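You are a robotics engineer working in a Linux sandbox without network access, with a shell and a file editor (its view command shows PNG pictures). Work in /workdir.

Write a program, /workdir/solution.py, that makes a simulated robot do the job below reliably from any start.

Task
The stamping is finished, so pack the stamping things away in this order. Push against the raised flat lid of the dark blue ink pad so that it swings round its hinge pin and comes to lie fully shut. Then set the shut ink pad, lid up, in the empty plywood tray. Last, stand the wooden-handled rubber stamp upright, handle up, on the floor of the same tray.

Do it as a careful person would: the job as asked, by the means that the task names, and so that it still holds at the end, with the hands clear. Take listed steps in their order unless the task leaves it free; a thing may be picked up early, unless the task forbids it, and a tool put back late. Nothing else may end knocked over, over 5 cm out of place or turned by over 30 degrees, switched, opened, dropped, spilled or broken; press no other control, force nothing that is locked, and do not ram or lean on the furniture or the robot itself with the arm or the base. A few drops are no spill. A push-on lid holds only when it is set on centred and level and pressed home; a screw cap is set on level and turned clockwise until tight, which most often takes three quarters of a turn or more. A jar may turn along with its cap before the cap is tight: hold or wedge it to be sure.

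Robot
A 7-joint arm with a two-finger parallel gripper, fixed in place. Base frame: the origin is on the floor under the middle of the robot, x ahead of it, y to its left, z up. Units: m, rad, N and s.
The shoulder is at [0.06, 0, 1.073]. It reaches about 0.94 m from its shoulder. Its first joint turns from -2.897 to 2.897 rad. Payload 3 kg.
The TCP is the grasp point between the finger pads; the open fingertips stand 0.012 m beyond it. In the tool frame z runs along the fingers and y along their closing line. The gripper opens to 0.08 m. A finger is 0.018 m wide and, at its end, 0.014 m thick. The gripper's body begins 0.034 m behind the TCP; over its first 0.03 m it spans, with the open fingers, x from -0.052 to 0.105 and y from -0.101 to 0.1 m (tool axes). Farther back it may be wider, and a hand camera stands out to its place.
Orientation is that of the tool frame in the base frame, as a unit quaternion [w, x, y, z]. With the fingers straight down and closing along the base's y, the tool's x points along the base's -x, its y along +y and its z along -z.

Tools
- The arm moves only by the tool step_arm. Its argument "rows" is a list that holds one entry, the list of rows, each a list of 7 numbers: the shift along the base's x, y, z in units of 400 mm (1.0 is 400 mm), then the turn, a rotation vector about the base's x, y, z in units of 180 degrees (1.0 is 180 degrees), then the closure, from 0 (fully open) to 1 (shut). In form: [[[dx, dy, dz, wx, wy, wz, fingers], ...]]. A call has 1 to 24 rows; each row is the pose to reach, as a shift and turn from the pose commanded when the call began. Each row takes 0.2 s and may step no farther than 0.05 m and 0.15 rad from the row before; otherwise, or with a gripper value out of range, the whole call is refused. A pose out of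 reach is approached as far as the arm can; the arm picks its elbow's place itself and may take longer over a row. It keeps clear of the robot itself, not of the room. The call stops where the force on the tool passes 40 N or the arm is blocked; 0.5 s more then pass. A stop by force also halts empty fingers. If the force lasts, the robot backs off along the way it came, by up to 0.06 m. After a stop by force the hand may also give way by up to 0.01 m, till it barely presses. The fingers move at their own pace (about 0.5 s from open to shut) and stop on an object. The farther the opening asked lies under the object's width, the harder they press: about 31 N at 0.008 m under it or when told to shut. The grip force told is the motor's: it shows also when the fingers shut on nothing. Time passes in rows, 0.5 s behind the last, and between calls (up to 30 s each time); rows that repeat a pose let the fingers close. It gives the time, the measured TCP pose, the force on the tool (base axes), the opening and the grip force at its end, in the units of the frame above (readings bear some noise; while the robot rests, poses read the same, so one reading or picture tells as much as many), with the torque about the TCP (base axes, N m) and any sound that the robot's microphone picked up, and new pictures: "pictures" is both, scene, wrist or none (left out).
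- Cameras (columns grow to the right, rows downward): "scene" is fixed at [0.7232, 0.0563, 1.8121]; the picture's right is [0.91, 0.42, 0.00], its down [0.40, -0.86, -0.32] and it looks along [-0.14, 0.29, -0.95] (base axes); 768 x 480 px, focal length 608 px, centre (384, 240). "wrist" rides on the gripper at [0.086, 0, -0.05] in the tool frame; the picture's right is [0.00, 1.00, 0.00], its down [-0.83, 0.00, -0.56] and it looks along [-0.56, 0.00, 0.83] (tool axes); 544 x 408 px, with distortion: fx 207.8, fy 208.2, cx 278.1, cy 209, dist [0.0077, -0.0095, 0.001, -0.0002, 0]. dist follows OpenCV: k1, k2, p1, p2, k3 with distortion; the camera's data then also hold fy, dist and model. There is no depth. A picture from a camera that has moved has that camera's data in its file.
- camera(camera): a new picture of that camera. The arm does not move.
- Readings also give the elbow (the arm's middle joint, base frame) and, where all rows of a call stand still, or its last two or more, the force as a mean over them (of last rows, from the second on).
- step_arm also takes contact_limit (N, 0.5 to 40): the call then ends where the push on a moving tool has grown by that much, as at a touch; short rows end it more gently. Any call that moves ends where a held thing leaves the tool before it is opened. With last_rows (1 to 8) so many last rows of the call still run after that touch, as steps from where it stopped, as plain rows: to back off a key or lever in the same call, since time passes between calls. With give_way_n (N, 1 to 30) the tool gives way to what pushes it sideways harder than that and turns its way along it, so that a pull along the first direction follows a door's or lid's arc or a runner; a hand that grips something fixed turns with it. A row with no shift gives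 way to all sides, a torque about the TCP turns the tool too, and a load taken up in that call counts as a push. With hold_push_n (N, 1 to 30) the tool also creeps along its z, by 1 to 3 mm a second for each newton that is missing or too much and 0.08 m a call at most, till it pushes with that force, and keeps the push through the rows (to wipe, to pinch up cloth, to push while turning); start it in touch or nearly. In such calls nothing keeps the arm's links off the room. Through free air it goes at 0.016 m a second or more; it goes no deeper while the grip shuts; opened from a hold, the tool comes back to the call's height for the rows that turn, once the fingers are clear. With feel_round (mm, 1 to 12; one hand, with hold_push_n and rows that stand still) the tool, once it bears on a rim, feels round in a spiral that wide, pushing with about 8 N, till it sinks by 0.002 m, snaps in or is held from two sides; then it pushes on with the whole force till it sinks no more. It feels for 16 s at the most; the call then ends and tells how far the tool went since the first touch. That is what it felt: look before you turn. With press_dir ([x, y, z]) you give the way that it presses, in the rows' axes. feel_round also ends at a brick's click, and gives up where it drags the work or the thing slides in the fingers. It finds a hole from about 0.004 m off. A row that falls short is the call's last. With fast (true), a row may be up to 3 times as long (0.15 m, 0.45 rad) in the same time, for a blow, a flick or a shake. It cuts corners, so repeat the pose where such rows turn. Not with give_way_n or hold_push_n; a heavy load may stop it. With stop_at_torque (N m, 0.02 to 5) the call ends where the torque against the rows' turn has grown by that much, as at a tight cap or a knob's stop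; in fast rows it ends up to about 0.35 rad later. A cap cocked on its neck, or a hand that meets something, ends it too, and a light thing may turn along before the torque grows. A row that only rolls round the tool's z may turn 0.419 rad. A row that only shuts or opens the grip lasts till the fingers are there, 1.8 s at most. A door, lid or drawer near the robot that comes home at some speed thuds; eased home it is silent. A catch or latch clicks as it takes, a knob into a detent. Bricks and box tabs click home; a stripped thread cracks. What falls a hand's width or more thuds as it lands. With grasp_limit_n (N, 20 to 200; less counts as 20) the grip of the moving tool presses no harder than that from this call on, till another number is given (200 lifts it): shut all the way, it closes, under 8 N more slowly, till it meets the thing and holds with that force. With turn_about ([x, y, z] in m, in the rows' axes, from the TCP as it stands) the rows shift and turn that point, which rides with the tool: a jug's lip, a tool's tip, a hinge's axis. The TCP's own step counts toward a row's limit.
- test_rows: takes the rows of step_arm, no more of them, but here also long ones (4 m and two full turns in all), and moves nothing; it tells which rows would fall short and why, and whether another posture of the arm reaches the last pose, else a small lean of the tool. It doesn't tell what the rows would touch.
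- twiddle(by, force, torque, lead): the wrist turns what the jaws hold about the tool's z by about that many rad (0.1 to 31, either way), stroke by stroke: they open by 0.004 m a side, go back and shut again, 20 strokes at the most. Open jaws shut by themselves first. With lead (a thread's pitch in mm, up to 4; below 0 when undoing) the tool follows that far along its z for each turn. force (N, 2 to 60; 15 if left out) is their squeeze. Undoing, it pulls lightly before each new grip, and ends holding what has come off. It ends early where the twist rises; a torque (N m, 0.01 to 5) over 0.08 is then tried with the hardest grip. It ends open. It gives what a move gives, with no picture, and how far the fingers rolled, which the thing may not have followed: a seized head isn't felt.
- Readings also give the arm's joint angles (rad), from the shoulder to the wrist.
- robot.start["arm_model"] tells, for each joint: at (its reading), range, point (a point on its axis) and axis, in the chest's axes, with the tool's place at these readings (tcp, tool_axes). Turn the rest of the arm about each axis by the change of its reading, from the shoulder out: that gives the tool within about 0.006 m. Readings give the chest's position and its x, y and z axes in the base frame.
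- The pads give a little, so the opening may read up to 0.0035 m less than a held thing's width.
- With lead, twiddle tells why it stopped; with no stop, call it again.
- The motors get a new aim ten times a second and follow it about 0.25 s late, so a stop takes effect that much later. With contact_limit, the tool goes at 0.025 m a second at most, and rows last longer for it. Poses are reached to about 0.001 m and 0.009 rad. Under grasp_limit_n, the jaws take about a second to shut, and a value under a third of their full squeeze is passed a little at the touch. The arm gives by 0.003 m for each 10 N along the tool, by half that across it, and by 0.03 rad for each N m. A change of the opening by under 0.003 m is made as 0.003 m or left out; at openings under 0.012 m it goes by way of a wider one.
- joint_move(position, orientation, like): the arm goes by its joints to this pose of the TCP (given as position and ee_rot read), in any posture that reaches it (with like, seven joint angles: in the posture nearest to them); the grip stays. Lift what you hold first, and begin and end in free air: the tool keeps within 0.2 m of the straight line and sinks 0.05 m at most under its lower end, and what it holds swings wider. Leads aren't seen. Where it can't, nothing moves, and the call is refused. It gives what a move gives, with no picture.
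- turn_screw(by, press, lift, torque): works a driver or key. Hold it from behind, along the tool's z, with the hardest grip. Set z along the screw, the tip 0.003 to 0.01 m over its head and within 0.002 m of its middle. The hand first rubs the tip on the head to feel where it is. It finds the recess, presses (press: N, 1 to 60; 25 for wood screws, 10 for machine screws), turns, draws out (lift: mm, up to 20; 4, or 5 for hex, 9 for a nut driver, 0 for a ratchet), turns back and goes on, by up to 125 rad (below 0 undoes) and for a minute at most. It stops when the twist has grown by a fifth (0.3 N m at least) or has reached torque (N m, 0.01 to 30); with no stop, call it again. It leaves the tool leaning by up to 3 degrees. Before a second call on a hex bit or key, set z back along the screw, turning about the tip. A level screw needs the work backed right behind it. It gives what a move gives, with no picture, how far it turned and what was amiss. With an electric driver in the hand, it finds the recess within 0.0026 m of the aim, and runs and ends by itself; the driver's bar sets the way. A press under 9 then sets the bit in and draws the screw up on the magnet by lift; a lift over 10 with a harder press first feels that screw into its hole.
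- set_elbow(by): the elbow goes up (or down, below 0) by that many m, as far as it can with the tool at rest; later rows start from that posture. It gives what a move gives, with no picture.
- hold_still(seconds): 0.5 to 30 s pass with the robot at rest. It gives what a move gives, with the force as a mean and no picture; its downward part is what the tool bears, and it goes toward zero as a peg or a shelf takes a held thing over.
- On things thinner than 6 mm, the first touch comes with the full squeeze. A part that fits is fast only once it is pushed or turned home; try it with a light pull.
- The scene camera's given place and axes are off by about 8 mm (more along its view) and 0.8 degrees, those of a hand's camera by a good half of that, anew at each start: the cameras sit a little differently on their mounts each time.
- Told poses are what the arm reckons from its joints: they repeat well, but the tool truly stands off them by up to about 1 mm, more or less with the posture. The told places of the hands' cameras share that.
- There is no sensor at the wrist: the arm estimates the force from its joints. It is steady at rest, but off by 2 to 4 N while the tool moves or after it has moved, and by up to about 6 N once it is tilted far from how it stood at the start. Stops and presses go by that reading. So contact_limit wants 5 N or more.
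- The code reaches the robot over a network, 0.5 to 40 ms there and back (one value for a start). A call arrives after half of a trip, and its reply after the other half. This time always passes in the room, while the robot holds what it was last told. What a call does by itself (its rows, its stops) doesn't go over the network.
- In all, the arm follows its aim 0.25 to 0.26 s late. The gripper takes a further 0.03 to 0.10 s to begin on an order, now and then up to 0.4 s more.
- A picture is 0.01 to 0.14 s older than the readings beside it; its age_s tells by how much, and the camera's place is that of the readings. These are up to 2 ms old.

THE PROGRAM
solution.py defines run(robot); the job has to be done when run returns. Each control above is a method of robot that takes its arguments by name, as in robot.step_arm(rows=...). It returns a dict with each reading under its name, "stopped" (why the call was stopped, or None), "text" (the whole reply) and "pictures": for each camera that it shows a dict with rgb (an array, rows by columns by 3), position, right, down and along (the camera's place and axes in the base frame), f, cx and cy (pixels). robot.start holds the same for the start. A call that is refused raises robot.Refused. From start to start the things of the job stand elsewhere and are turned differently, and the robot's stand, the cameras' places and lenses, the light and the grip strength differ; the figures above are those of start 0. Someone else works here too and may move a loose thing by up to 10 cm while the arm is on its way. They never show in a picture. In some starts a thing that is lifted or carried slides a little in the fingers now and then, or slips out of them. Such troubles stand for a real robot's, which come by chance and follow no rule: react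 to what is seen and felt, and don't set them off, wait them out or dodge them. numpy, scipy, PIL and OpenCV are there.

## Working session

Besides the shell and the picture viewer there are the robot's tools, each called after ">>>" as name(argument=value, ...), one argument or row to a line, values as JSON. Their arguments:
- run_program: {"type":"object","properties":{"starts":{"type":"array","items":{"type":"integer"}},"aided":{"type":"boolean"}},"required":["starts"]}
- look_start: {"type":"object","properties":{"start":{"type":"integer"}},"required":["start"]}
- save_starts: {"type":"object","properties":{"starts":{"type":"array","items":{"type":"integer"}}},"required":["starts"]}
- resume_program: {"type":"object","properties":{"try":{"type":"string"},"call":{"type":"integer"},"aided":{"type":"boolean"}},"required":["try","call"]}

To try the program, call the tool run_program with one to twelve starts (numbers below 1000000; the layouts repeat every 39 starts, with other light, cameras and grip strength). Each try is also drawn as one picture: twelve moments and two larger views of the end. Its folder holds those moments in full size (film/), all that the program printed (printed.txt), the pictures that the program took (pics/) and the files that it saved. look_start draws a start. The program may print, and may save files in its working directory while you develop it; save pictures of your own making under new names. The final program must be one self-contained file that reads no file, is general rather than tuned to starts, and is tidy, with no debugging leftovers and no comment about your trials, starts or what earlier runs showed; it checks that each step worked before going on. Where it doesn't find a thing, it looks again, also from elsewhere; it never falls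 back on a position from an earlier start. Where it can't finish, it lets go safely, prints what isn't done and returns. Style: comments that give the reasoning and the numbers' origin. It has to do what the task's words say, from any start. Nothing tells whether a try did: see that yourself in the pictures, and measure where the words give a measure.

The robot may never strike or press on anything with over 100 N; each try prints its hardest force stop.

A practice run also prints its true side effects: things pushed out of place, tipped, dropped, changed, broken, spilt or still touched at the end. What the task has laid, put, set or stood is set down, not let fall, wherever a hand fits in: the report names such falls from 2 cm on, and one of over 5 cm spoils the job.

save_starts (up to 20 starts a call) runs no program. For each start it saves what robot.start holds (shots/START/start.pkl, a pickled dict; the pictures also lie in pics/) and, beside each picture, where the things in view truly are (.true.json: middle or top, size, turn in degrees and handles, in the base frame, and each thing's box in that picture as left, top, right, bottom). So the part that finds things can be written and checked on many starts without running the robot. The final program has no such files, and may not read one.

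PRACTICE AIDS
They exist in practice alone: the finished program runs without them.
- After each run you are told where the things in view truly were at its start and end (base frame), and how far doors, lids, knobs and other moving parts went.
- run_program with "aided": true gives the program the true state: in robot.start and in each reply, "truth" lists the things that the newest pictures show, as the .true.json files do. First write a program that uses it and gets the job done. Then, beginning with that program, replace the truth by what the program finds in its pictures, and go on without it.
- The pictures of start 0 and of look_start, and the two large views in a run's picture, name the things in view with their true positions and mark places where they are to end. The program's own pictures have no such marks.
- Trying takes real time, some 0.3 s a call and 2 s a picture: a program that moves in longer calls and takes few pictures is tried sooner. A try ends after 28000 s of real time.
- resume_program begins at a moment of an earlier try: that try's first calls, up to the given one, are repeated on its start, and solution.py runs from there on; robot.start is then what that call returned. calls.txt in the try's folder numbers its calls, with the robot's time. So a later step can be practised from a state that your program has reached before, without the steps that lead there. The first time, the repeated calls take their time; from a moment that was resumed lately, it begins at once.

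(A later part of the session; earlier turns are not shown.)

```bash
cd /workdir && cat dev/p5_plan.py
```

```text
# ------------------------------------------------------------------------------ planning

CLUTTER_TOP = BENCH_Z + 0.045       # the other things within reach are no taller
JAWS = {"pad": OPEN, "stamp": 0.045}    # the opening with which each thing is approached
MARGIN = 0.008                      # least gap between the hand and what it must not touch


def span(low, high, step=0.015):
    return np.linspace(low, high, int((high - low) / step) + 2)


# The face of the gripper's body, 0.034 m behind the TCP: the palm and the camera's bracket.
BODY = np.vstack([box(span(-0.052, 0.04), span(-0.101, 0.101), (-0.034,)),
                  box(span(0.055, 0.105), span(-0.045, 0.045), (-0.034,)),
                  box(span(-0.052, 0.105), (-0.045, 0.045), (-0.064,))])


def fingers(width):
    """Points on both fingers, which are 0.018 m wide and grow thicker from their ends."""
    half = width / 2
    return np.vstack([box((-0.009, 0, 0.009), (-half - thick, -half, half, half + thick), (z,))
                      for z, thick in ((TIP, 0.014), (0.002, 0.014), (-0.008, 0.015),
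                                       (-0.02, 0.021), (-0.034, 0.03))])


def solids(name, pose):
    """A thing as boxes, each given by its middle, its axes and its half size."""
    x, y = {"pad": PAD_HALF, "tray": TRAY_HALF, "stamp": STAMP_HALF}[name]
    if name == "pad":
        boxes = [((0, 0, 0.006), 0, (x, y, 0.006)),
                 (swung((0, 0, 0.0145), pose[LID]), -pose[LID], (x, y, 0.0025))]
    elif name == "tray":
        wall, top = TRAY_WALL / 2, TRAY_TOP / 2
        boxes = [((0, 0, TRAY_FLOOR / 2), 0, (x, y, TRAY_FLOOR / 2))]
        for s in (1, -1):
            boxes += [((s * (x - wall), 0, top), 0, (wall, y, top)),
                      ((0, s * (y - wall), top), 0, (x, wall, top))]
    else:
        boxes = [((0, 0, 0.01), 0, (x, y, 0.01)), ((0, 0, 0.045), 0, (y, y, 0.025))]
    return [(to_world(pose, middle), axes(pose) @ spin(0, angle), half)
            for middle, angle, half in boxes]


def gaps(points, boxes):
    """The distance of each point from the nearest box, below 0 inside it."""
    least = np.full(points.shape[:-1], 1.0)
    for middle, rotation, half in boxes:
        out = abs((points - middle) @ rotation) - half
        least = np.minimum(least, np.linalg.norm(np.maximum(out, 0), axis=-1)
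                           + np.minimum(out.max(-1), 0))
    return least


def footprint(name, step=0.015):
    """Points all over a thing's underside, in its own frame."""
    x, y = PAD_HALF if name == "pad" else STAMP_HALF
    return box(span(-x, x, step), span(-y, y, step), (0,))


def skin(name, pose):
    """Points on a thing that show what it would run into."""
    return np.vstack([vertices(name, pose), to_world(pose, footprint(name, 0.004) + 0.003 * UP)])


def lowest(name, pose):
    return min(vertices(name, pose)[:, 2].min(), to_world(pose, footprint(name))[:, 2].min())


def inset(points, tray):
    """How far the outermost of the points lies inside the tray's walls."""
    return (TRAY_HALF - TRAY_WALL - abs(to_local(tray, points)[:, :2])).min()


def placed(points, tool):
    return points @ tool[1].T + tool[0]


def raised(tool, height):
    return tool[0] + height * UP, tool[1]


def backed(tool, length):
    return tool[0] - length * tool[1][:, 2], tool[1]


def hold_of(pose, tool):
    """Where a thing sits in the tool's frame."""
    return (pose[:3] - tool[0]) @ tool[1], tool[1].T @ axes(pose)


def held_pose(hold, tool):
    return make_pose(placed(hold[0], tool), tool[1] @ hold[1])


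def tool_for(hold, pose):
    rotation = axes(pose) @ hold[1].T
    return pose[:3] - rotation @ hold[0], rotation


def cheapest(options):
    """The choice of the (cost, choice) pair with the least cost, or None."""
    return min(options, key=lambda option: option[0], default=(0, None))[1]


class Space:
    """What the hand and the thing that it works on have to keep clear of."""

    def __init__(self, bench, things, name):
        self.bench, self.name = bench, name
        self.things = {other: pose for other, pose in things.items() if other != name}
        self.boxes = [b for other, pose in self.things.items() for b in solids(other, pose)]

    def gap(self, points):
        clutter = np.hypot(self.bench.room(points), np.maximum(points[..., 2] - CLUTTER_TOP, 0))
        return np.minimum(gaps(points, self.boxes), clutter + MARGIN / 2)

    def hand_gap(self, tool, width, own=()):
        """The least gap round the hand. The fingers may come closer to things than the body,
        and down to the bench; own are further boxes that only the body must stay off."""
        body, tips = placed(BODY, tool), placed(fingers(width), tool)
        arm_z = wrist_centre(*tool)[2] - 0.07       # the wrist's housing
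        return min(self.gap(body).min(), gaps(body, own).min(), body[:, 2].min() - BENCH_Z,
                   arm_z - BENCH_Z, self.gap(tips).min() + MARGIN - 0.001,
                   (tips[:, 2].min() - BENCH_Z) * 20)


def crowding(gap):
    """The cost of a gap, as a length: nothing from 25 mm on."""
    return 10 * max(0.025 - gap, 0)


def viewpoint(pose, roll, z):
    """A tool pose at height z that points at a thing, and so has it in mid picture."""
    for lean in np.radians(np.arange(0, 50, 4)):
        rotation = leaning(pose[:3], azimuth(pose) + np.pi - roll, lean)
        position = pose[:3] + rotation[:, 2] * (z - pose[Z]) / rotation[2, 2]
        if in_reach(position, rotation):
            break
    return position, rotation


def stretched(place, yaw):
    """The least leaning tool pose within reach; place gives the TCP for an orientation."""
    near = place(upright(yaw))
    for lean in np.radians(np.arange(0, 58, 3)):
        rotation = leaning(near, yaw, lean)
        if in_reach(place(rotation), rotation):
            return place(rotation), rotation
    return None


def on_lid(pad, along, across, angle, yaw):
    """The tool pose in which the shut fingertips touch a point on the lid's outer face."""
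    point = to_world(pad, swung((along, across, PAD_TOP), angle))
    normal = axes(pad) @ spin(0, -angle) @ UP

    def place(rotation):
        corners = box((-0.008, 0.008), (-0.012, 0.012), (TIP,)) @ rotation.T
        middle = corners.mean(0)
        return point - middle + normal * ((middle - corners) @ normal).max()
    return stretched(place, yaw)


def lid_sweep(pad, along, bite, yaw):
    """Tool poses that push the lid shut, from just clear of it, and the lid's angle at each.

    The fingertips start bite m from its free edge and end 15 mm from it.
    """
    angles = np.linspace(max(pad[LID], 0), 0, int(max(pad[LID], 0) / 0.2) + 2)
    bites = np.linspace(bite, 0.015, len(angles))
    sweep = [on_lid(pad, along, b - PAD_HALF[1], angle, yaw) for angle, b in zip(angles, bites)]
    if any(tool is None for tool in sweep):
        return None
    away = axes(pad) @ spin(0, -min(angles[0], np.pi / 2)) @ UP
    for back in np.arange(0.008, 0.05, 0.003):
        first = stretched(lambda _: sweep[0][0] + back * away, yaw)
        if first and gaps(placed(fingers(0), first), solids("pad", pad)).min() > 0.007:
            return [first] + sweep, np.r_[angles[0], angles]
    return None


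def plan_push(space, pad, now):
    """The sweep that keeps the hand clearest, pushes nearest the middle and leans least."""
    options = []
    for bite, along in product((0.015, 0.005), (0, -0.02, 0.02, -0.036, 0.036)):
        for yaw in pad[YAW] + np.radians(np.arange(0, 360, 30)):
            found = lid_sweep(pad, along, bite, yaw)
            if found is None:
                continue
            sweep, angles = found
            gap = min(space.hand_gap(tool, 0, solids("pad", np.r_[pad[:LID], angle]))
                      for tool, angle in zip(sweep, angles))
            if gap > MARGIN:
                lean = max(np.arccos(-tool[1][2, 2]) for tool in sweep)
                options.append((crowding(gap) + 3 * abs(along) - 20 * (bite - 0.015)
                                + 0.2 * lean + 0.03 * abs(np.cos(yaw - pad[YAW]))
                                + 0.01 * twist(now, sweep[0]), sweep))
        if options and min(cost for cost, _ in options) < 0.08:
            break
    return cheapest(options)


def grasps(name, pose):
    """Tool poses that could take a thing, each with a cost."""
    options = []
    if name == "pad":
        # Across its width, the only size that the jaws span, with the tips 2 mm off its foot.
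        for shift, z, flip in product((0, -0.012, 0.012, -0.024, 0.024), (0.002, 0.006),
                                      (0, np.pi)):
            if z == 0.002 or tilt(pose) > 0.06:     # tilted, one finger reaches lower
                tool = to_world(pose, (shift, 0, TIP + z)), axes(pose) @ upright(flip)
                options.append((8 * abs(shift) + 50 * z, tool))
    elif tilt(pose) < FALLEN:
        # By the widest part of the knob, under which the stamp hangs straight.
        knob = to_world(pose, (0, 0, 0.054))
        for yaw in pose[YAW] + np.radians(np.arange(0, 360, 30)):
            tool = stretched(lambda _: knob, yaw)
            if tool:
                options.append((0.2 * np.arccos(-tool[1][2, 2]) + abs(tool[1][2, 1]), tool))
    else:
        # Fallen over: leaning toward the foot takes up part of the turn that stands it up.
        handle = unit(bearing(axes(pose)[:, 2]))
        knob = to_world(pose, (0, 0, 0.058))
        for lean, flip in product(np.radians([0, 12, 18, 26, 33, 39]), (0, np.pi)):
            rotation = turn(lean * np.cross(handle, UP)) @ upright(bearing(handle) + flip)
            tips = knob[2] + (fingers(0) @ rotation.T)[:, 2].min()
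            options.append((0, (knob + max(lowest(name, pose) + 0.002 - tips, 0) * UP, rotation)))
    return [(cost, tool) for cost, tool in options if in_reach(*tool)]


def tray_places(space):
    """Poses on the tray's floor for the thing, each with a cost."""
    tray = space.things["tray"]
    if space.name == "pad":
        # Lengthwise, where the open fingers fit beside it, and well toward one end.
        spots = [(2 * (0.036 - abs(x)), x, 0, yaw) for x in (-0.036, 0.036, -0.026, 0.026)
                 for yaw in (0, np.pi)]
    else:
        spots = []
        pad = solids("pad", space.things["pad"])
        for x, y, _ in box(span(-0.088, 0.088, 0.004), span(-0.04, 0.04, 0.008), (0,)):
            for yaw in np.radians([0, 45, 90, 135]):
                points = to_world(tray, footprint("stamp") @ spin(2, yaw).T + (x, y, 0.01))
                gap = min(inset(points, tray), gaps(points, pad).min())
                spots.append((20 * (0.03 - gap) + abs(y), x, y, yaw))
        spots = [(cost, x, y, yaw + flip) for cost, x, y, yaw in sorted(spots)[:12]
                 for flip in (0, np.pi) if cost < 20 * (0.03 - 0.003) + abs(y)]
    return [(cost, np.r_[to_world(tray, (x, y, TRAY_FLOOR)), tray[YAW] + yaw, 0, 0, 0])
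            for cost, x, y, yaw in spots]


def bench_places(space, near, turns, avoid=()):
    """Poses on free bench within easy reach, each with a cost, nearest to a point first.

    They have each of the given orientations, and lie well away from the points to avoid.
    """
    spots = box(near[0] + span(-0.3, 0.3, 0.02), near[1] + span(-0.3, 0.3, 0.02), (BENCH_Z,))
    spots = np.vstack([at_height(near, BENCH_Z), spots])
    size = 0.07 if space.name == "pad" else 0.035
    radius = np.linalg.norm(spots[:, :2] - SHOULDER[:2], axis=1)
    gap = np.minimum(gaps(spots + 0.003 * UP, space.boxes), space.bench.room(spots) - 0.03) - size
    for point in avoid:
        gap = np.minimum(gap, np.linalg.norm(spots[:, :2] - point[:2], axis=1) - 0.15)
    depth = space.bench.depth(spots)
    cost = (np.linalg.norm(spots[:, :2] - near[:2], axis=1) + 3 * np.maximum(0.04 - gap, 0)
            + 3 * np.maximum(0.08 - depth, 0) + 3 * np.maximum(radius - 0.75, 0))
    good = np.flatnonzero((gap > 0.005) & (depth > 0.045) & (radius > 0.42))
    poses = [make_pose(np.zeros(3), rotation) for rotation in turns]
    return [(cost[k], np.r_[spots[k] - lowest(space.name, pose) * UP, pose[3:]])
            for k in good[np.argsort(cost[good])][:60:4] for pose in poses]


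def plan_landing(space, hold, places, now):
    """The cheapest of the places at which the hand fits, with its cost and tool pose."""
    options = []
    for cost, pose in places:
        tool = tool_for(hold, pose)
        if in_reach(*tool) and in_reach(*raised(tool, 0.035)):
            gap = space.hand_gap(tool, max(JAWS[space.name], 0.06))
            if gap > MARGIN:
                cost += (crowding(gap) / 4 + 0.2 * apart(now[0], tool[0])
                         + 0.02 * twist(now, tool) + 0.1 * np.arccos(-tool[1][2, 2]))
                options.append((cost, (cost, pose, tool)))
    return cheapest(options)


def plan_grasp(space, pose, places, now):
    """The grasp from which the thing is best taken to one of the places."""
    options = []
    for cost, tool in grasps(space.name, pose):
        gap = space.hand_gap(tool, JAWS[space.name])
        landing = gap > MARGIN and plan_landing(space, hold_of(pose, tool), places, tool)
        if landing:
            options.append((cost + landing[0] + crowding(gap) + 0.01 * twist(now, tool),
                            tool))
    return cheapest(options)


def plan_route(space, hold, start, goal):
    """Tool poses that carry a thing from start to goal, both already lifted.

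    A low route round what stands in the way is preferred to one over it, and one over the
    open bench to one along its edge, so that a thing which slips out comes to no harm.
    """
    load = np.vstack([placed(footprint(space.name), hold), fingers(JAWS[space.name])[:24],
                      BODY[::4]])
    first, last = to_polar(*start), to_polar(*goal)
    line = at_height(goal[0] - start[0], 0)
    across = unit(bearing(line) + np.pi / 2)
    options = []
    for climb in (0, 0.055):
        for share in (0.5, 0.25, 0.75, 0.05, 0.95):
            for aside in (0, -0.03, 0.03, -0.06, 0.06, -0.1, 0.1, -0.15, 0.15):
                via = start[0] + share * line + aside * across
                middle = first + share * (last - first)
                middle[:2] = azimuth(via), apart(via, SHOULDER)
                route = [raised(tool, climb) for tool in (start, from_polar(middle), goal)]
                path = between(route, 0.015)
                points = np.array([tool[0] for tool in path])
                gap = space.gap(np.array([placed(load, tool) for tool in path])).min(1)
                if gap.min() > MARGIN and in_reach(*route[1]):
                    risk = (60 * np.maximum(0.03 - gap, 0)
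                            + 60 * np.maximum(0.07 - space.bench.depth(points), 0))
                    length = apart(start[0], via) + apart(via, goal[0])
                    options.append((length * (1 + risk.mean()) + 20 * max(0.012 - gap.min(), 0),
                                    route + [goal]))
        if options:
            return cheapest(options)
    raise Trouble(f"there is no free way for the {space.name}")


def plan_slide(space, pad, now):
    """Tool poses that draw the shut pad, by a fingertip on its lid, into easy reach."""
    options = []
    inward = azimuth(pad) + np.pi
    for heading in inward + np.radians([0, -20, 20, -40, 40, -60, 60]):
        shifts = [d * unit(heading) for d in np.arange(0, 0.25, 0.01)]
        enough = [k for k, d in enumerate(shifts) if apart(pad[:3] + d, SHOULDER) < 0.765]
        if not enough:
            continue
        shifts = shifts[:max(enough[0], 2) + 1]
        poses = [np.r_[pad[:3] + d, pad[3:]] for d in shifts]
        gap = min(space.gap(to_world(p, footprint("pad") + 0.008 * UP)).min() for p in poses[1:])
        depth = space.bench.depth(poses[-1])
        # A touch ahead of the middle makes the pad trail straight behind the finger.
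        along, across, _ = 0.012 * unit(heading - pad[YAW])
        for roll in np.radians([-180, -150, -120, -90, -45, 0, 45, 90]):
            slide = [on_lid(p, along, across, 0, azimuth(p) + np.pi - roll) for p in poses[::2]
                     + poses[-1:]]
            if all(slide) and depth > 0.04:
                least = min(gap, *(space.hand_gap(tool, 0) for tool in slide))
                if least > MARGIN:
                    options.append((np.linalg.norm(shifts[-1]) + crowding(least)
                                    + 3 * max(0.07 - depth, 0) + 0.01 * twist(now, slide[0]),
                                    slide))
    return cheapest(options)


def plan_nudge(space, pad, now):
    """Tool poses that push the raised side of a tilted pad downhill and off the tray's wall."""
    walls = solids("tray", space.things["tray"])[1:]
    flat = np.r_[pad[:2], BENCH_Z + TRAY_FLOOR, pad[YAW], 0, 0, 0]
    downhill = bearing(axes(pad)[:, 2])
    options = []
    for veer in np.radians([0, -20, 20, -40, 40, -60, 60]):
        way = unit(downhill + veer)
        clear = [d for d in np.arange(0.01, 0.11, 0.004)
                 if gaps(skin("pad", flat) + d * way, walls).min() > 0.003]
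        if not clear or space.bench.depth(pad[:3] + clear[0] * way) < 0.03:
            continue
        # The push goes through the pad's middle, with the fingertips just over the rim.
        reach = (PAD_HALF / np.maximum(abs(way @ axes(flat))[:2], 1e-6)).min()
        touch = at_height(pad[:3] - (reach + 0.009) * way, BENCH_Z + TRAY_TOP + 0.002 + TIP)
        for flip in (0, np.pi):
            nudge = [(touch + d * way, upright(bearing(way) + flip)) for d in (-0.02, clear[0])]
            if all(in_reach(*tool) and space.hand_gap(tool, 0) > MARGIN for tool in nudge):
                options.append((clear[0] + 0.03 * abs(veer) + 0.002 * twist(now, nudge[0]), nudge))
    return cheapest(options)
```

```bash
cd /workdir && cat dev/logger.py dev/show.py dev/t_aim.py dev/mod.py dev/mk.sh; cut -c1-220 runs/008_start54/log.txt | head -60
```

```text
# ======================= development logging =======================
import pickle as _pk, traceback as _tb, time as _time
_LOG=open('log.txt','w'); _TRUTH={}; _PICS=[]
np.set_printoptions(precision=4,suppress=True,linewidth=200)
def _log(*a): print(*a,file=_LOG,flush=True)
def _truepose(T):
    d={}
    if isinstance(T,dict): T=T.get('things',[])
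    for x in T:
        n=x['name']
        if n=='ink pad': d['pad']=x
        if n=='lid of the ink pad': d['lid']=x
        if n=='rubber stamp': d['stamp']=x
        if n=='plywood tray' and 'top' in x: d['tray']=x
    o={}
    if 'pad' in d and 'lid' in d:
        y=np.radians(d['pad']['yaw']); c=np.array(d['pad']['centre'])
        if (np.array(d['lid']['pivot'])-c)@unit(y+np.pi/2)<0: y+=np.pi
        o['pad']=np.r_[c-UP*0.007,y,np.radians(d['pad']['tilt']),0,np.radians(d['lid']['now'])]
    if 'stamp' in d: o['stamp']=np.r_[np.array(d['stamp']['centre'])-UP*0.035,np.radians(d['stamp']['yaw']),np.radians(d['stamp']['tilt']),0,0]
    if 'tray' in d: o['tray']=np.r_[np.array(d['tray']['top'])-UP*0.005,np.radians(d['tray']['yaw']),0,0,0]
    return o
def _err(n,p):
    t=_TRUTH.get(n)
    s='%s(%.3f %.3f %.3f y%.0f t%.0f%s)'%(n,*p[:3],np.degrees(wrap(p[3])),np.degrees(tilt(p)),' l%.1f'%np.degrees(p[6]) if n=='pad' else '')
    if t is not None:
        d=p-t; s+=' E[%.1f %.1f %.1f y%.1f%s%s]'%(*d[:3]*1e3,np.degrees(wrap(d[3]) if n=='pad' else wrap(2*d[3])/2),' L%.1f'%np.degrees(t[6]) if n=='pad' else '',' T%.0f'%np.degrees(t[4]) if t[4] else '')
    return s
class _R:
    def __init__(s,r): s.r=r; s.start=r.start; s.Refused=r.Refused; s.n=0; s.last=r.start
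    def __getattr__(s,k):
        def f(**kw):
            s.n+=1; o=getattr(s.r,k)(**kw)
            if 'truth' in o and o.get('pictures'): _TRUTH.update(_truepose(o['truth']))
            if k=='camera':
                _PICS.append((s.n,kw['camera'],o['pictures'][kw['camera']],{a:b for a,b in {**s.last,**o}.items() if a!='pictures'},dict(_TRUTH)))
            elif 'position' in o:
                s.last=o; p,R=tool_pose(o); pol=to_polar(p,R)
                _log('   #%d t%.1f %s n%d p%s lean%.0f rho%.2f q%.2f,%.2f F%s w%.4f %s %s'%(s.n,o['t'],k[:4],len(kw.get('rows',[[]])[0]),p,np.degrees(np.hypot(*pol[3:5])),pol[5],o['joint angles'][2],o['joint angles'][6],np.array(o['contact_force']),o['width'],kw.get('contact_limit',''),(o['stopped'] or '').replace('the force on the tool changed by as much as was asked','TOUCH').replace('stopped in row','r').replace('; the commanded pose is now the measured one','')[:120]))
            return o
        return f
def _wrap(cls,name,after=None):
    f=getattr(cls,name)
    def g(self,*a,**k):
        if after is None: _log('>',name,*[x for x in a if isinstance(x,(str,tuple)) and len(str(x))<40])
        try: r=f(self,*a,**k)
        except Trouble as e: _log('! %s: %s'%(name,e)); raise
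        if after: after(self,a,r)
        return r
    setattr(cls,name,g)
for _n in ('shut_lid','pack_pad','pack_stamp','make_room','stand_up','push_off_rim'): _wrap(Job,_n)
for _n in ('take','put','lower','empty'): _wrap(Hand,_n)
_wrap(Eyes,'look')
_wrap(Eyes,'measure_askew',lambda s,a,r:_log('  ASKEW',_err(a[0],s.things[a[0]])))
_wrap(Eyes,'survey',lambda s,a,r:_log('  survey',*[_err(n,s.things[n]) for n in a[0]]))
_wrap(Eyes,'calibrate',lambda s,a,r:_log('  mount',s.mount,_err('pad',s.things['pad'])))
_wrap(Eyes,'observe',lambda s,a,r:_log('  obs#%d'%_PICS[-1][0],_err(a[1],s.things[a[1]]),'unsure:',*[n for n in THINGS if n not in s.sure]))
_gapes=lid_gapes
def lid_gapes(v,p):
    r=_gapes(v,p); _log('  gapes#%d'%_PICS[-1][0],r,_err('pad',p)); return r
_wrap(Hand,'straddle')
_fit=fit
def fit(name,pose,spread,views,reaches=(12,7,4,3,2),mount=None):
    r=_fit(name,pose,spread,views,reaches,mount)
    if len(reaches)>4 or len(reaches)==3: _log('     fit',name,'n%d share %.2f'%(len(views),r[1]),'tint,vis %.2f %.2f'%colour_match(views[0],name,r[0]),_err(name,r[0]))
    return r
_run=run
def run(robot):
    t0=_time.time(); r=_R(robot)
    try: _run(r)
    except Exception: _log(_tb.format_exc()); print(_tb.format_exc()[-600:])
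    _log('END calls',r.n,'real %.0f'%(_time.time()-t0)); _pk.dump(_PICS,open('pics.pkl','wb'))
import sys,pickle
exec(open('/workdir/dev/mod.py').read())
def load(run):
    P=pickle.load(open(glob.glob('/workdir/runs/'+run+'/pics.pkl')[0],'rb'))
    L=open(glob.glob('/workdir/runs/'+run+'/log.txt')[0]).read()
    import re
    m=re.search(r'mount \[([^\]]*)\]',L); mount=np.array(m.group(1).split(),float) if m else np.zeros(6)
    return {p[0]:p for p in P},mount
def view_of(p,mount):
    return View(p[2],hand_silhouette(p[3]),np.array([0,.043,.09]),mount) if p[1]=='wrist' else View(p[2],[])
if __name__=='__main__':
    P,mount=load(sys.argv[1]); ims=[]
    for n in sys.argv[2:]:
        p=P[int(n)]; v=view_of(p,mount)
        tr={k:x for k,x in p[4].items()}
        im=draw(v,list(tr.items()),1.5); cv2.putText(im,n,(5,20),0,.7,(0,0,255),2); ims.append(cv2.resize(im,(816,612)))
    if len(ims)%2: ims.append(ims[-1]*0)
    cv2.imwrite('/workdir/z.png',np.vstack([np.hstack(ims[i:i+2]) for i in range(0,len(ims),2)]))
import sys
exec(open('/workdir/dev/show.py').read().split("if __name__")[0])
for d in sorted(glob.glob('runs/'+(sys.argv[1] if len(sys.argv)>1 else '00[5-6]')+'_*')):
    P,m=load(d[5:])
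    for k in sorted(P):
        p=P[k]; w=p[3]['width']
        if p[1]!='wrist' or not .01<w<.078 or .03<w<.07 or 'tray' not in p[4]: continue
        n='pad' if w>.05 else 'stamp'; tr=p[4][n].copy(); tr[4]=0; tray=p[4]['tray']
        if tr[2]<.785 or inset(tr[None,:3],tray)<0: continue
        v=view_of(p,m); v.hide(vertices(n,tr)); o=[]
        for dx,dy,da in ((0,0,0),(.002,.002,.01),(0,.01,0),(0,-.01,0),(0,0,.15),(.03,.005,0),(-.03,0.005,0),(.06,0,0),(-.06,0,0),(.03,.03,0)):
            old=np.r_[to_world(tray,(dx,dy,0)),tray[3]+da,0,0,0]
            t,sh,_=fit('tray',old,freedom('tray')/10,[v],(7,4,2)); o.append('%.2f/%.0f'%(sh,apart(t,old)*1e3))
        print(d[-2:],k,n,*o)
import glob,pickle,sys
sys.path.insert(0,'/workdir')
exec(''.join(open(f).read() for f in sorted(glob.glob('/workdir/dev/p[0-9]_*.py'))))
np.set_printoptions(precision=4,suppress=True,linewidth=160)
def draw(view,items,scale=1):
    im=view.rgb[:,:,::-1].astype(np.uint8).copy(); im[view.clear<.5]//=2
    im=cv2.resize(im,None,fx=scale,fy=scale,interpolation=cv2.INTER_CUBIC)
    for n,p in items:
        for pts,_ in shape(n,p):
            h=cv2.convexHull((((view.project(pts)+.5)*scale-.5)*16).astype(np.int32)); cv2.polylines(im,[h],True,(0,255,0),1,cv2.LINE_AA,4)
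    return im
def truepose(T):
    d={}
    for x in T:
        n=x['name']
        if n=='ink pad': d['pad']=x
        if n=='lid of the ink pad': d['lid']=x
        if n=='rubber stamp': d['stamp']=x
        if n=='plywood tray' and 'top' in x: d['tray']=x
    o={}
    if 'pad' in d and 'lid' in d:
        ax=d['lid']['axis']; y=np.radians(d['pad']['yaw']); c=np.array(d['pad']['centre'])
        if (np.array(d['lid']['pivot'])-c)@unit(y+np.pi/2)<0: y+=np.pi
        o['pad']=np.r_[c-UP*0.007,y,0,0,np.radians(d['lid']['now'])]
    if 'stamp' in d: o['stamp']=np.r_[np.array(d['stamp']['centre'])-UP*0.035,np.radians(d['stamp']['yaw']),0,0,0]
    if 'tray' in d: o['tray']=np.r_[np.array(d['tray']['top'])-UP*0.005,np.radians(d['tray']['yaw']),0,0,0]
    return o
def fing(l):
    q=l['ee_rot'];R=Rotation.from_quat([q[1],q[2],q[3],q[0]]).as_matrix();p=np.array(l['position']);w=l['width']/2
    P=[]
    for s in(1,-1):
        P.append(box((-.012,.012),(s*(w-.003),s*(w+.017)),(-.012,.015)))
        P.append(np.vstack([box((-.012,.012),(s*w,s*(w+.018)),(-.008,)),box((-.013,.015),(s*(w+.003),s*(w+.033)),(-.04,))]))
    P.append(box((-.05,.022),(-.11,.11),(-.034,-.06)))
    return [x@R.T+p for x in P]
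#!/bin/bash
# mk.sh [final] : assemble solution.py
cd /workdir; python3 - "$@" <<'PY'
import glob,sys
s='\n\n\n'.join(open(f).read().strip('\n') for f in sorted(glob.glob('dev/p[0-9]_*.py')))+'\n'
if 'final' not in sys.argv:
    for e in sys.argv[1:]: s+=open('dev/'+e+'.py').read()
    s+=open('dev/logger.py').read()
open('solution.py','w').write(s); compile(s,'s','exec'); print(len(s.splitlines()),'lines')
PY
  survey tray(0.090 0.650 0.760 y86 t0) E[24.1 -5.7 0.0 y-0.9] stamp(0.200 0.551 0.760 y-2 t0) E[19.6 -5.4 0.0 y2.8] pad(0.679 0.588 0.760 y43 t0 l-4.4) E[12.4 -7.6 0.0 y-3.8 L105.0]
   #2 t4.0 step n12 p[0.6577 0.5682 0.9   ] lean12 rho0.80 q0.07,0.83 F[ 1.   0.8 -0.7] w0.0799  
   #4 t7.5 step n14 p[0.6501 0.5601 0.9503] lean12 rho-0.80 q0.33,-0.68 F[ 1.2  0.  -0.7] w0.0799  
   #6 t10.7 step n13 p[0.6581 0.5684 0.9002] lean12 rho-2.35 q0.53,-2.15 F[ 0.6 -0.2 -0.9] w0.0799  
     fit pad n3 share 0.40 tint,vis 0.89 1.00 pad(0.649 0.614 0.760 y47 t0 l-6.5) E[-18.3 17.5 0.0 y-0.2 L105.0]
   #8 t15.4 step n20 p[0.399  0.3672 1.0296] lean0 rho-0.00 q0.44,-0.04 F[ 0.6 -0.4  0.3] w0.0799  
   #9 t16.1 step n1 p[0.3991 0.3672 1.0297] lean0 rho-0.00 q0.44,-0.04 F[ 0.7 -0.7  0.5] w0.0799  
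  survey pad(0.679 0.589 0.760 y43 t0 l-4.2) E[12.2 -7.4 0.0 y-3.8 L105.0]
   #11 t19.3 step n10 p[0.6571 0.5683 0.9003] lean12 rho0.81 q0.21,0.89 F[ 0.   0.3 -0.3] w0.0799  
   #13 t22.7 step n14 p[0.6498 0.5601 0.9495] lean12 rho-0.80 q0.46,-0.63 F[-0.4  0.6 -1.5] w0.0799  
   #15 t25.9 step n13 p[0.6578 0.5684 0.9001] lean12 rho-2.35 q0.62,-2.12 F[0.5 1.1 0.3] w0.0799  
   #16 t27.2 set_ n0 p[0.658  0.5689 0.9004] lean12 rho-2.35 q0.29,-2.23 F[-0.4  0.5 -0.9] w0.0799  
     fit pad n3 share 0.41 tint,vis 0.90 1.00 pad(0.649 0.613 0.760 y47 t0 l-6.9) E[-17.6 17.0 0.0 y-0.1 L105.0]
   #18 t32.1 step n20 p[0.3989 0.3668 1.0297] lean0 rho-0.01 q0.09,-0.01 F[0.2 0.7 0.3] w0.0799  
   #19 t32.8 step n1 p[0.3991 0.3668 1.0298] lean0 rho-0.01 q0.09,-0.02 F[0.4 0.5 0.1] w0.0799  
  survey pad(0.679 0.590 0.760 y42 t0 l-5.1) E[11.5 -6.4 0.0 y-4.9 L105.0]
   #21 t35.8 step n10 p[0.6565 0.5693 0.8996] lean12 rho0.80 q-0.05,0.78 F[ 0.6  1.6 -0.7] w0.0799  
   #23 t39.2 step n14 p[0.6498 0.5618 0.9501] lean12 rho-0.80 q0.22,-0.72 F[ 0.2 -0.3 -0.3] w0.0799  
   #25 t42.5 step n13 p[0.6567 0.5693 0.9006] lean12 rho-2.35 q0.44,-2.18 F[ 0.2  1.4 -0.6] w0.0799  
     fit pad n3 share 0.41 tint,vis 0.90 1.00 pad(0.650 0.613 0.760 y47 t0 l-7.0) E[-17.0 16.5 0.0 y-0.1 L105.0]
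   #27 t47.2 step n20 p[0.3994 0.3672 1.0294] lean0 rho0.00 q0.32,-0.03 F[-0.3 -0.3  0.2] w0.0799  
   #28 t47.9 step n1 p[0.3993 0.3672 1.0295] lean0 rho0.00 q0.32,-0.03 F[-0.4 -0.5 -0.2] w0.0799  
  survey pad(0.679 0.589 0.760 y43 t0 l-3.8) E[11.9 -7.2 0.0 y-4.3 L105.0]
! calibrate: the wrist camera's pictures of the pad do not agree
END calls 29 real 79
```

```bash
cd /workdir && python3 dev/show.py 008_start54 1 3 5 7
```

```text
(no output)
```

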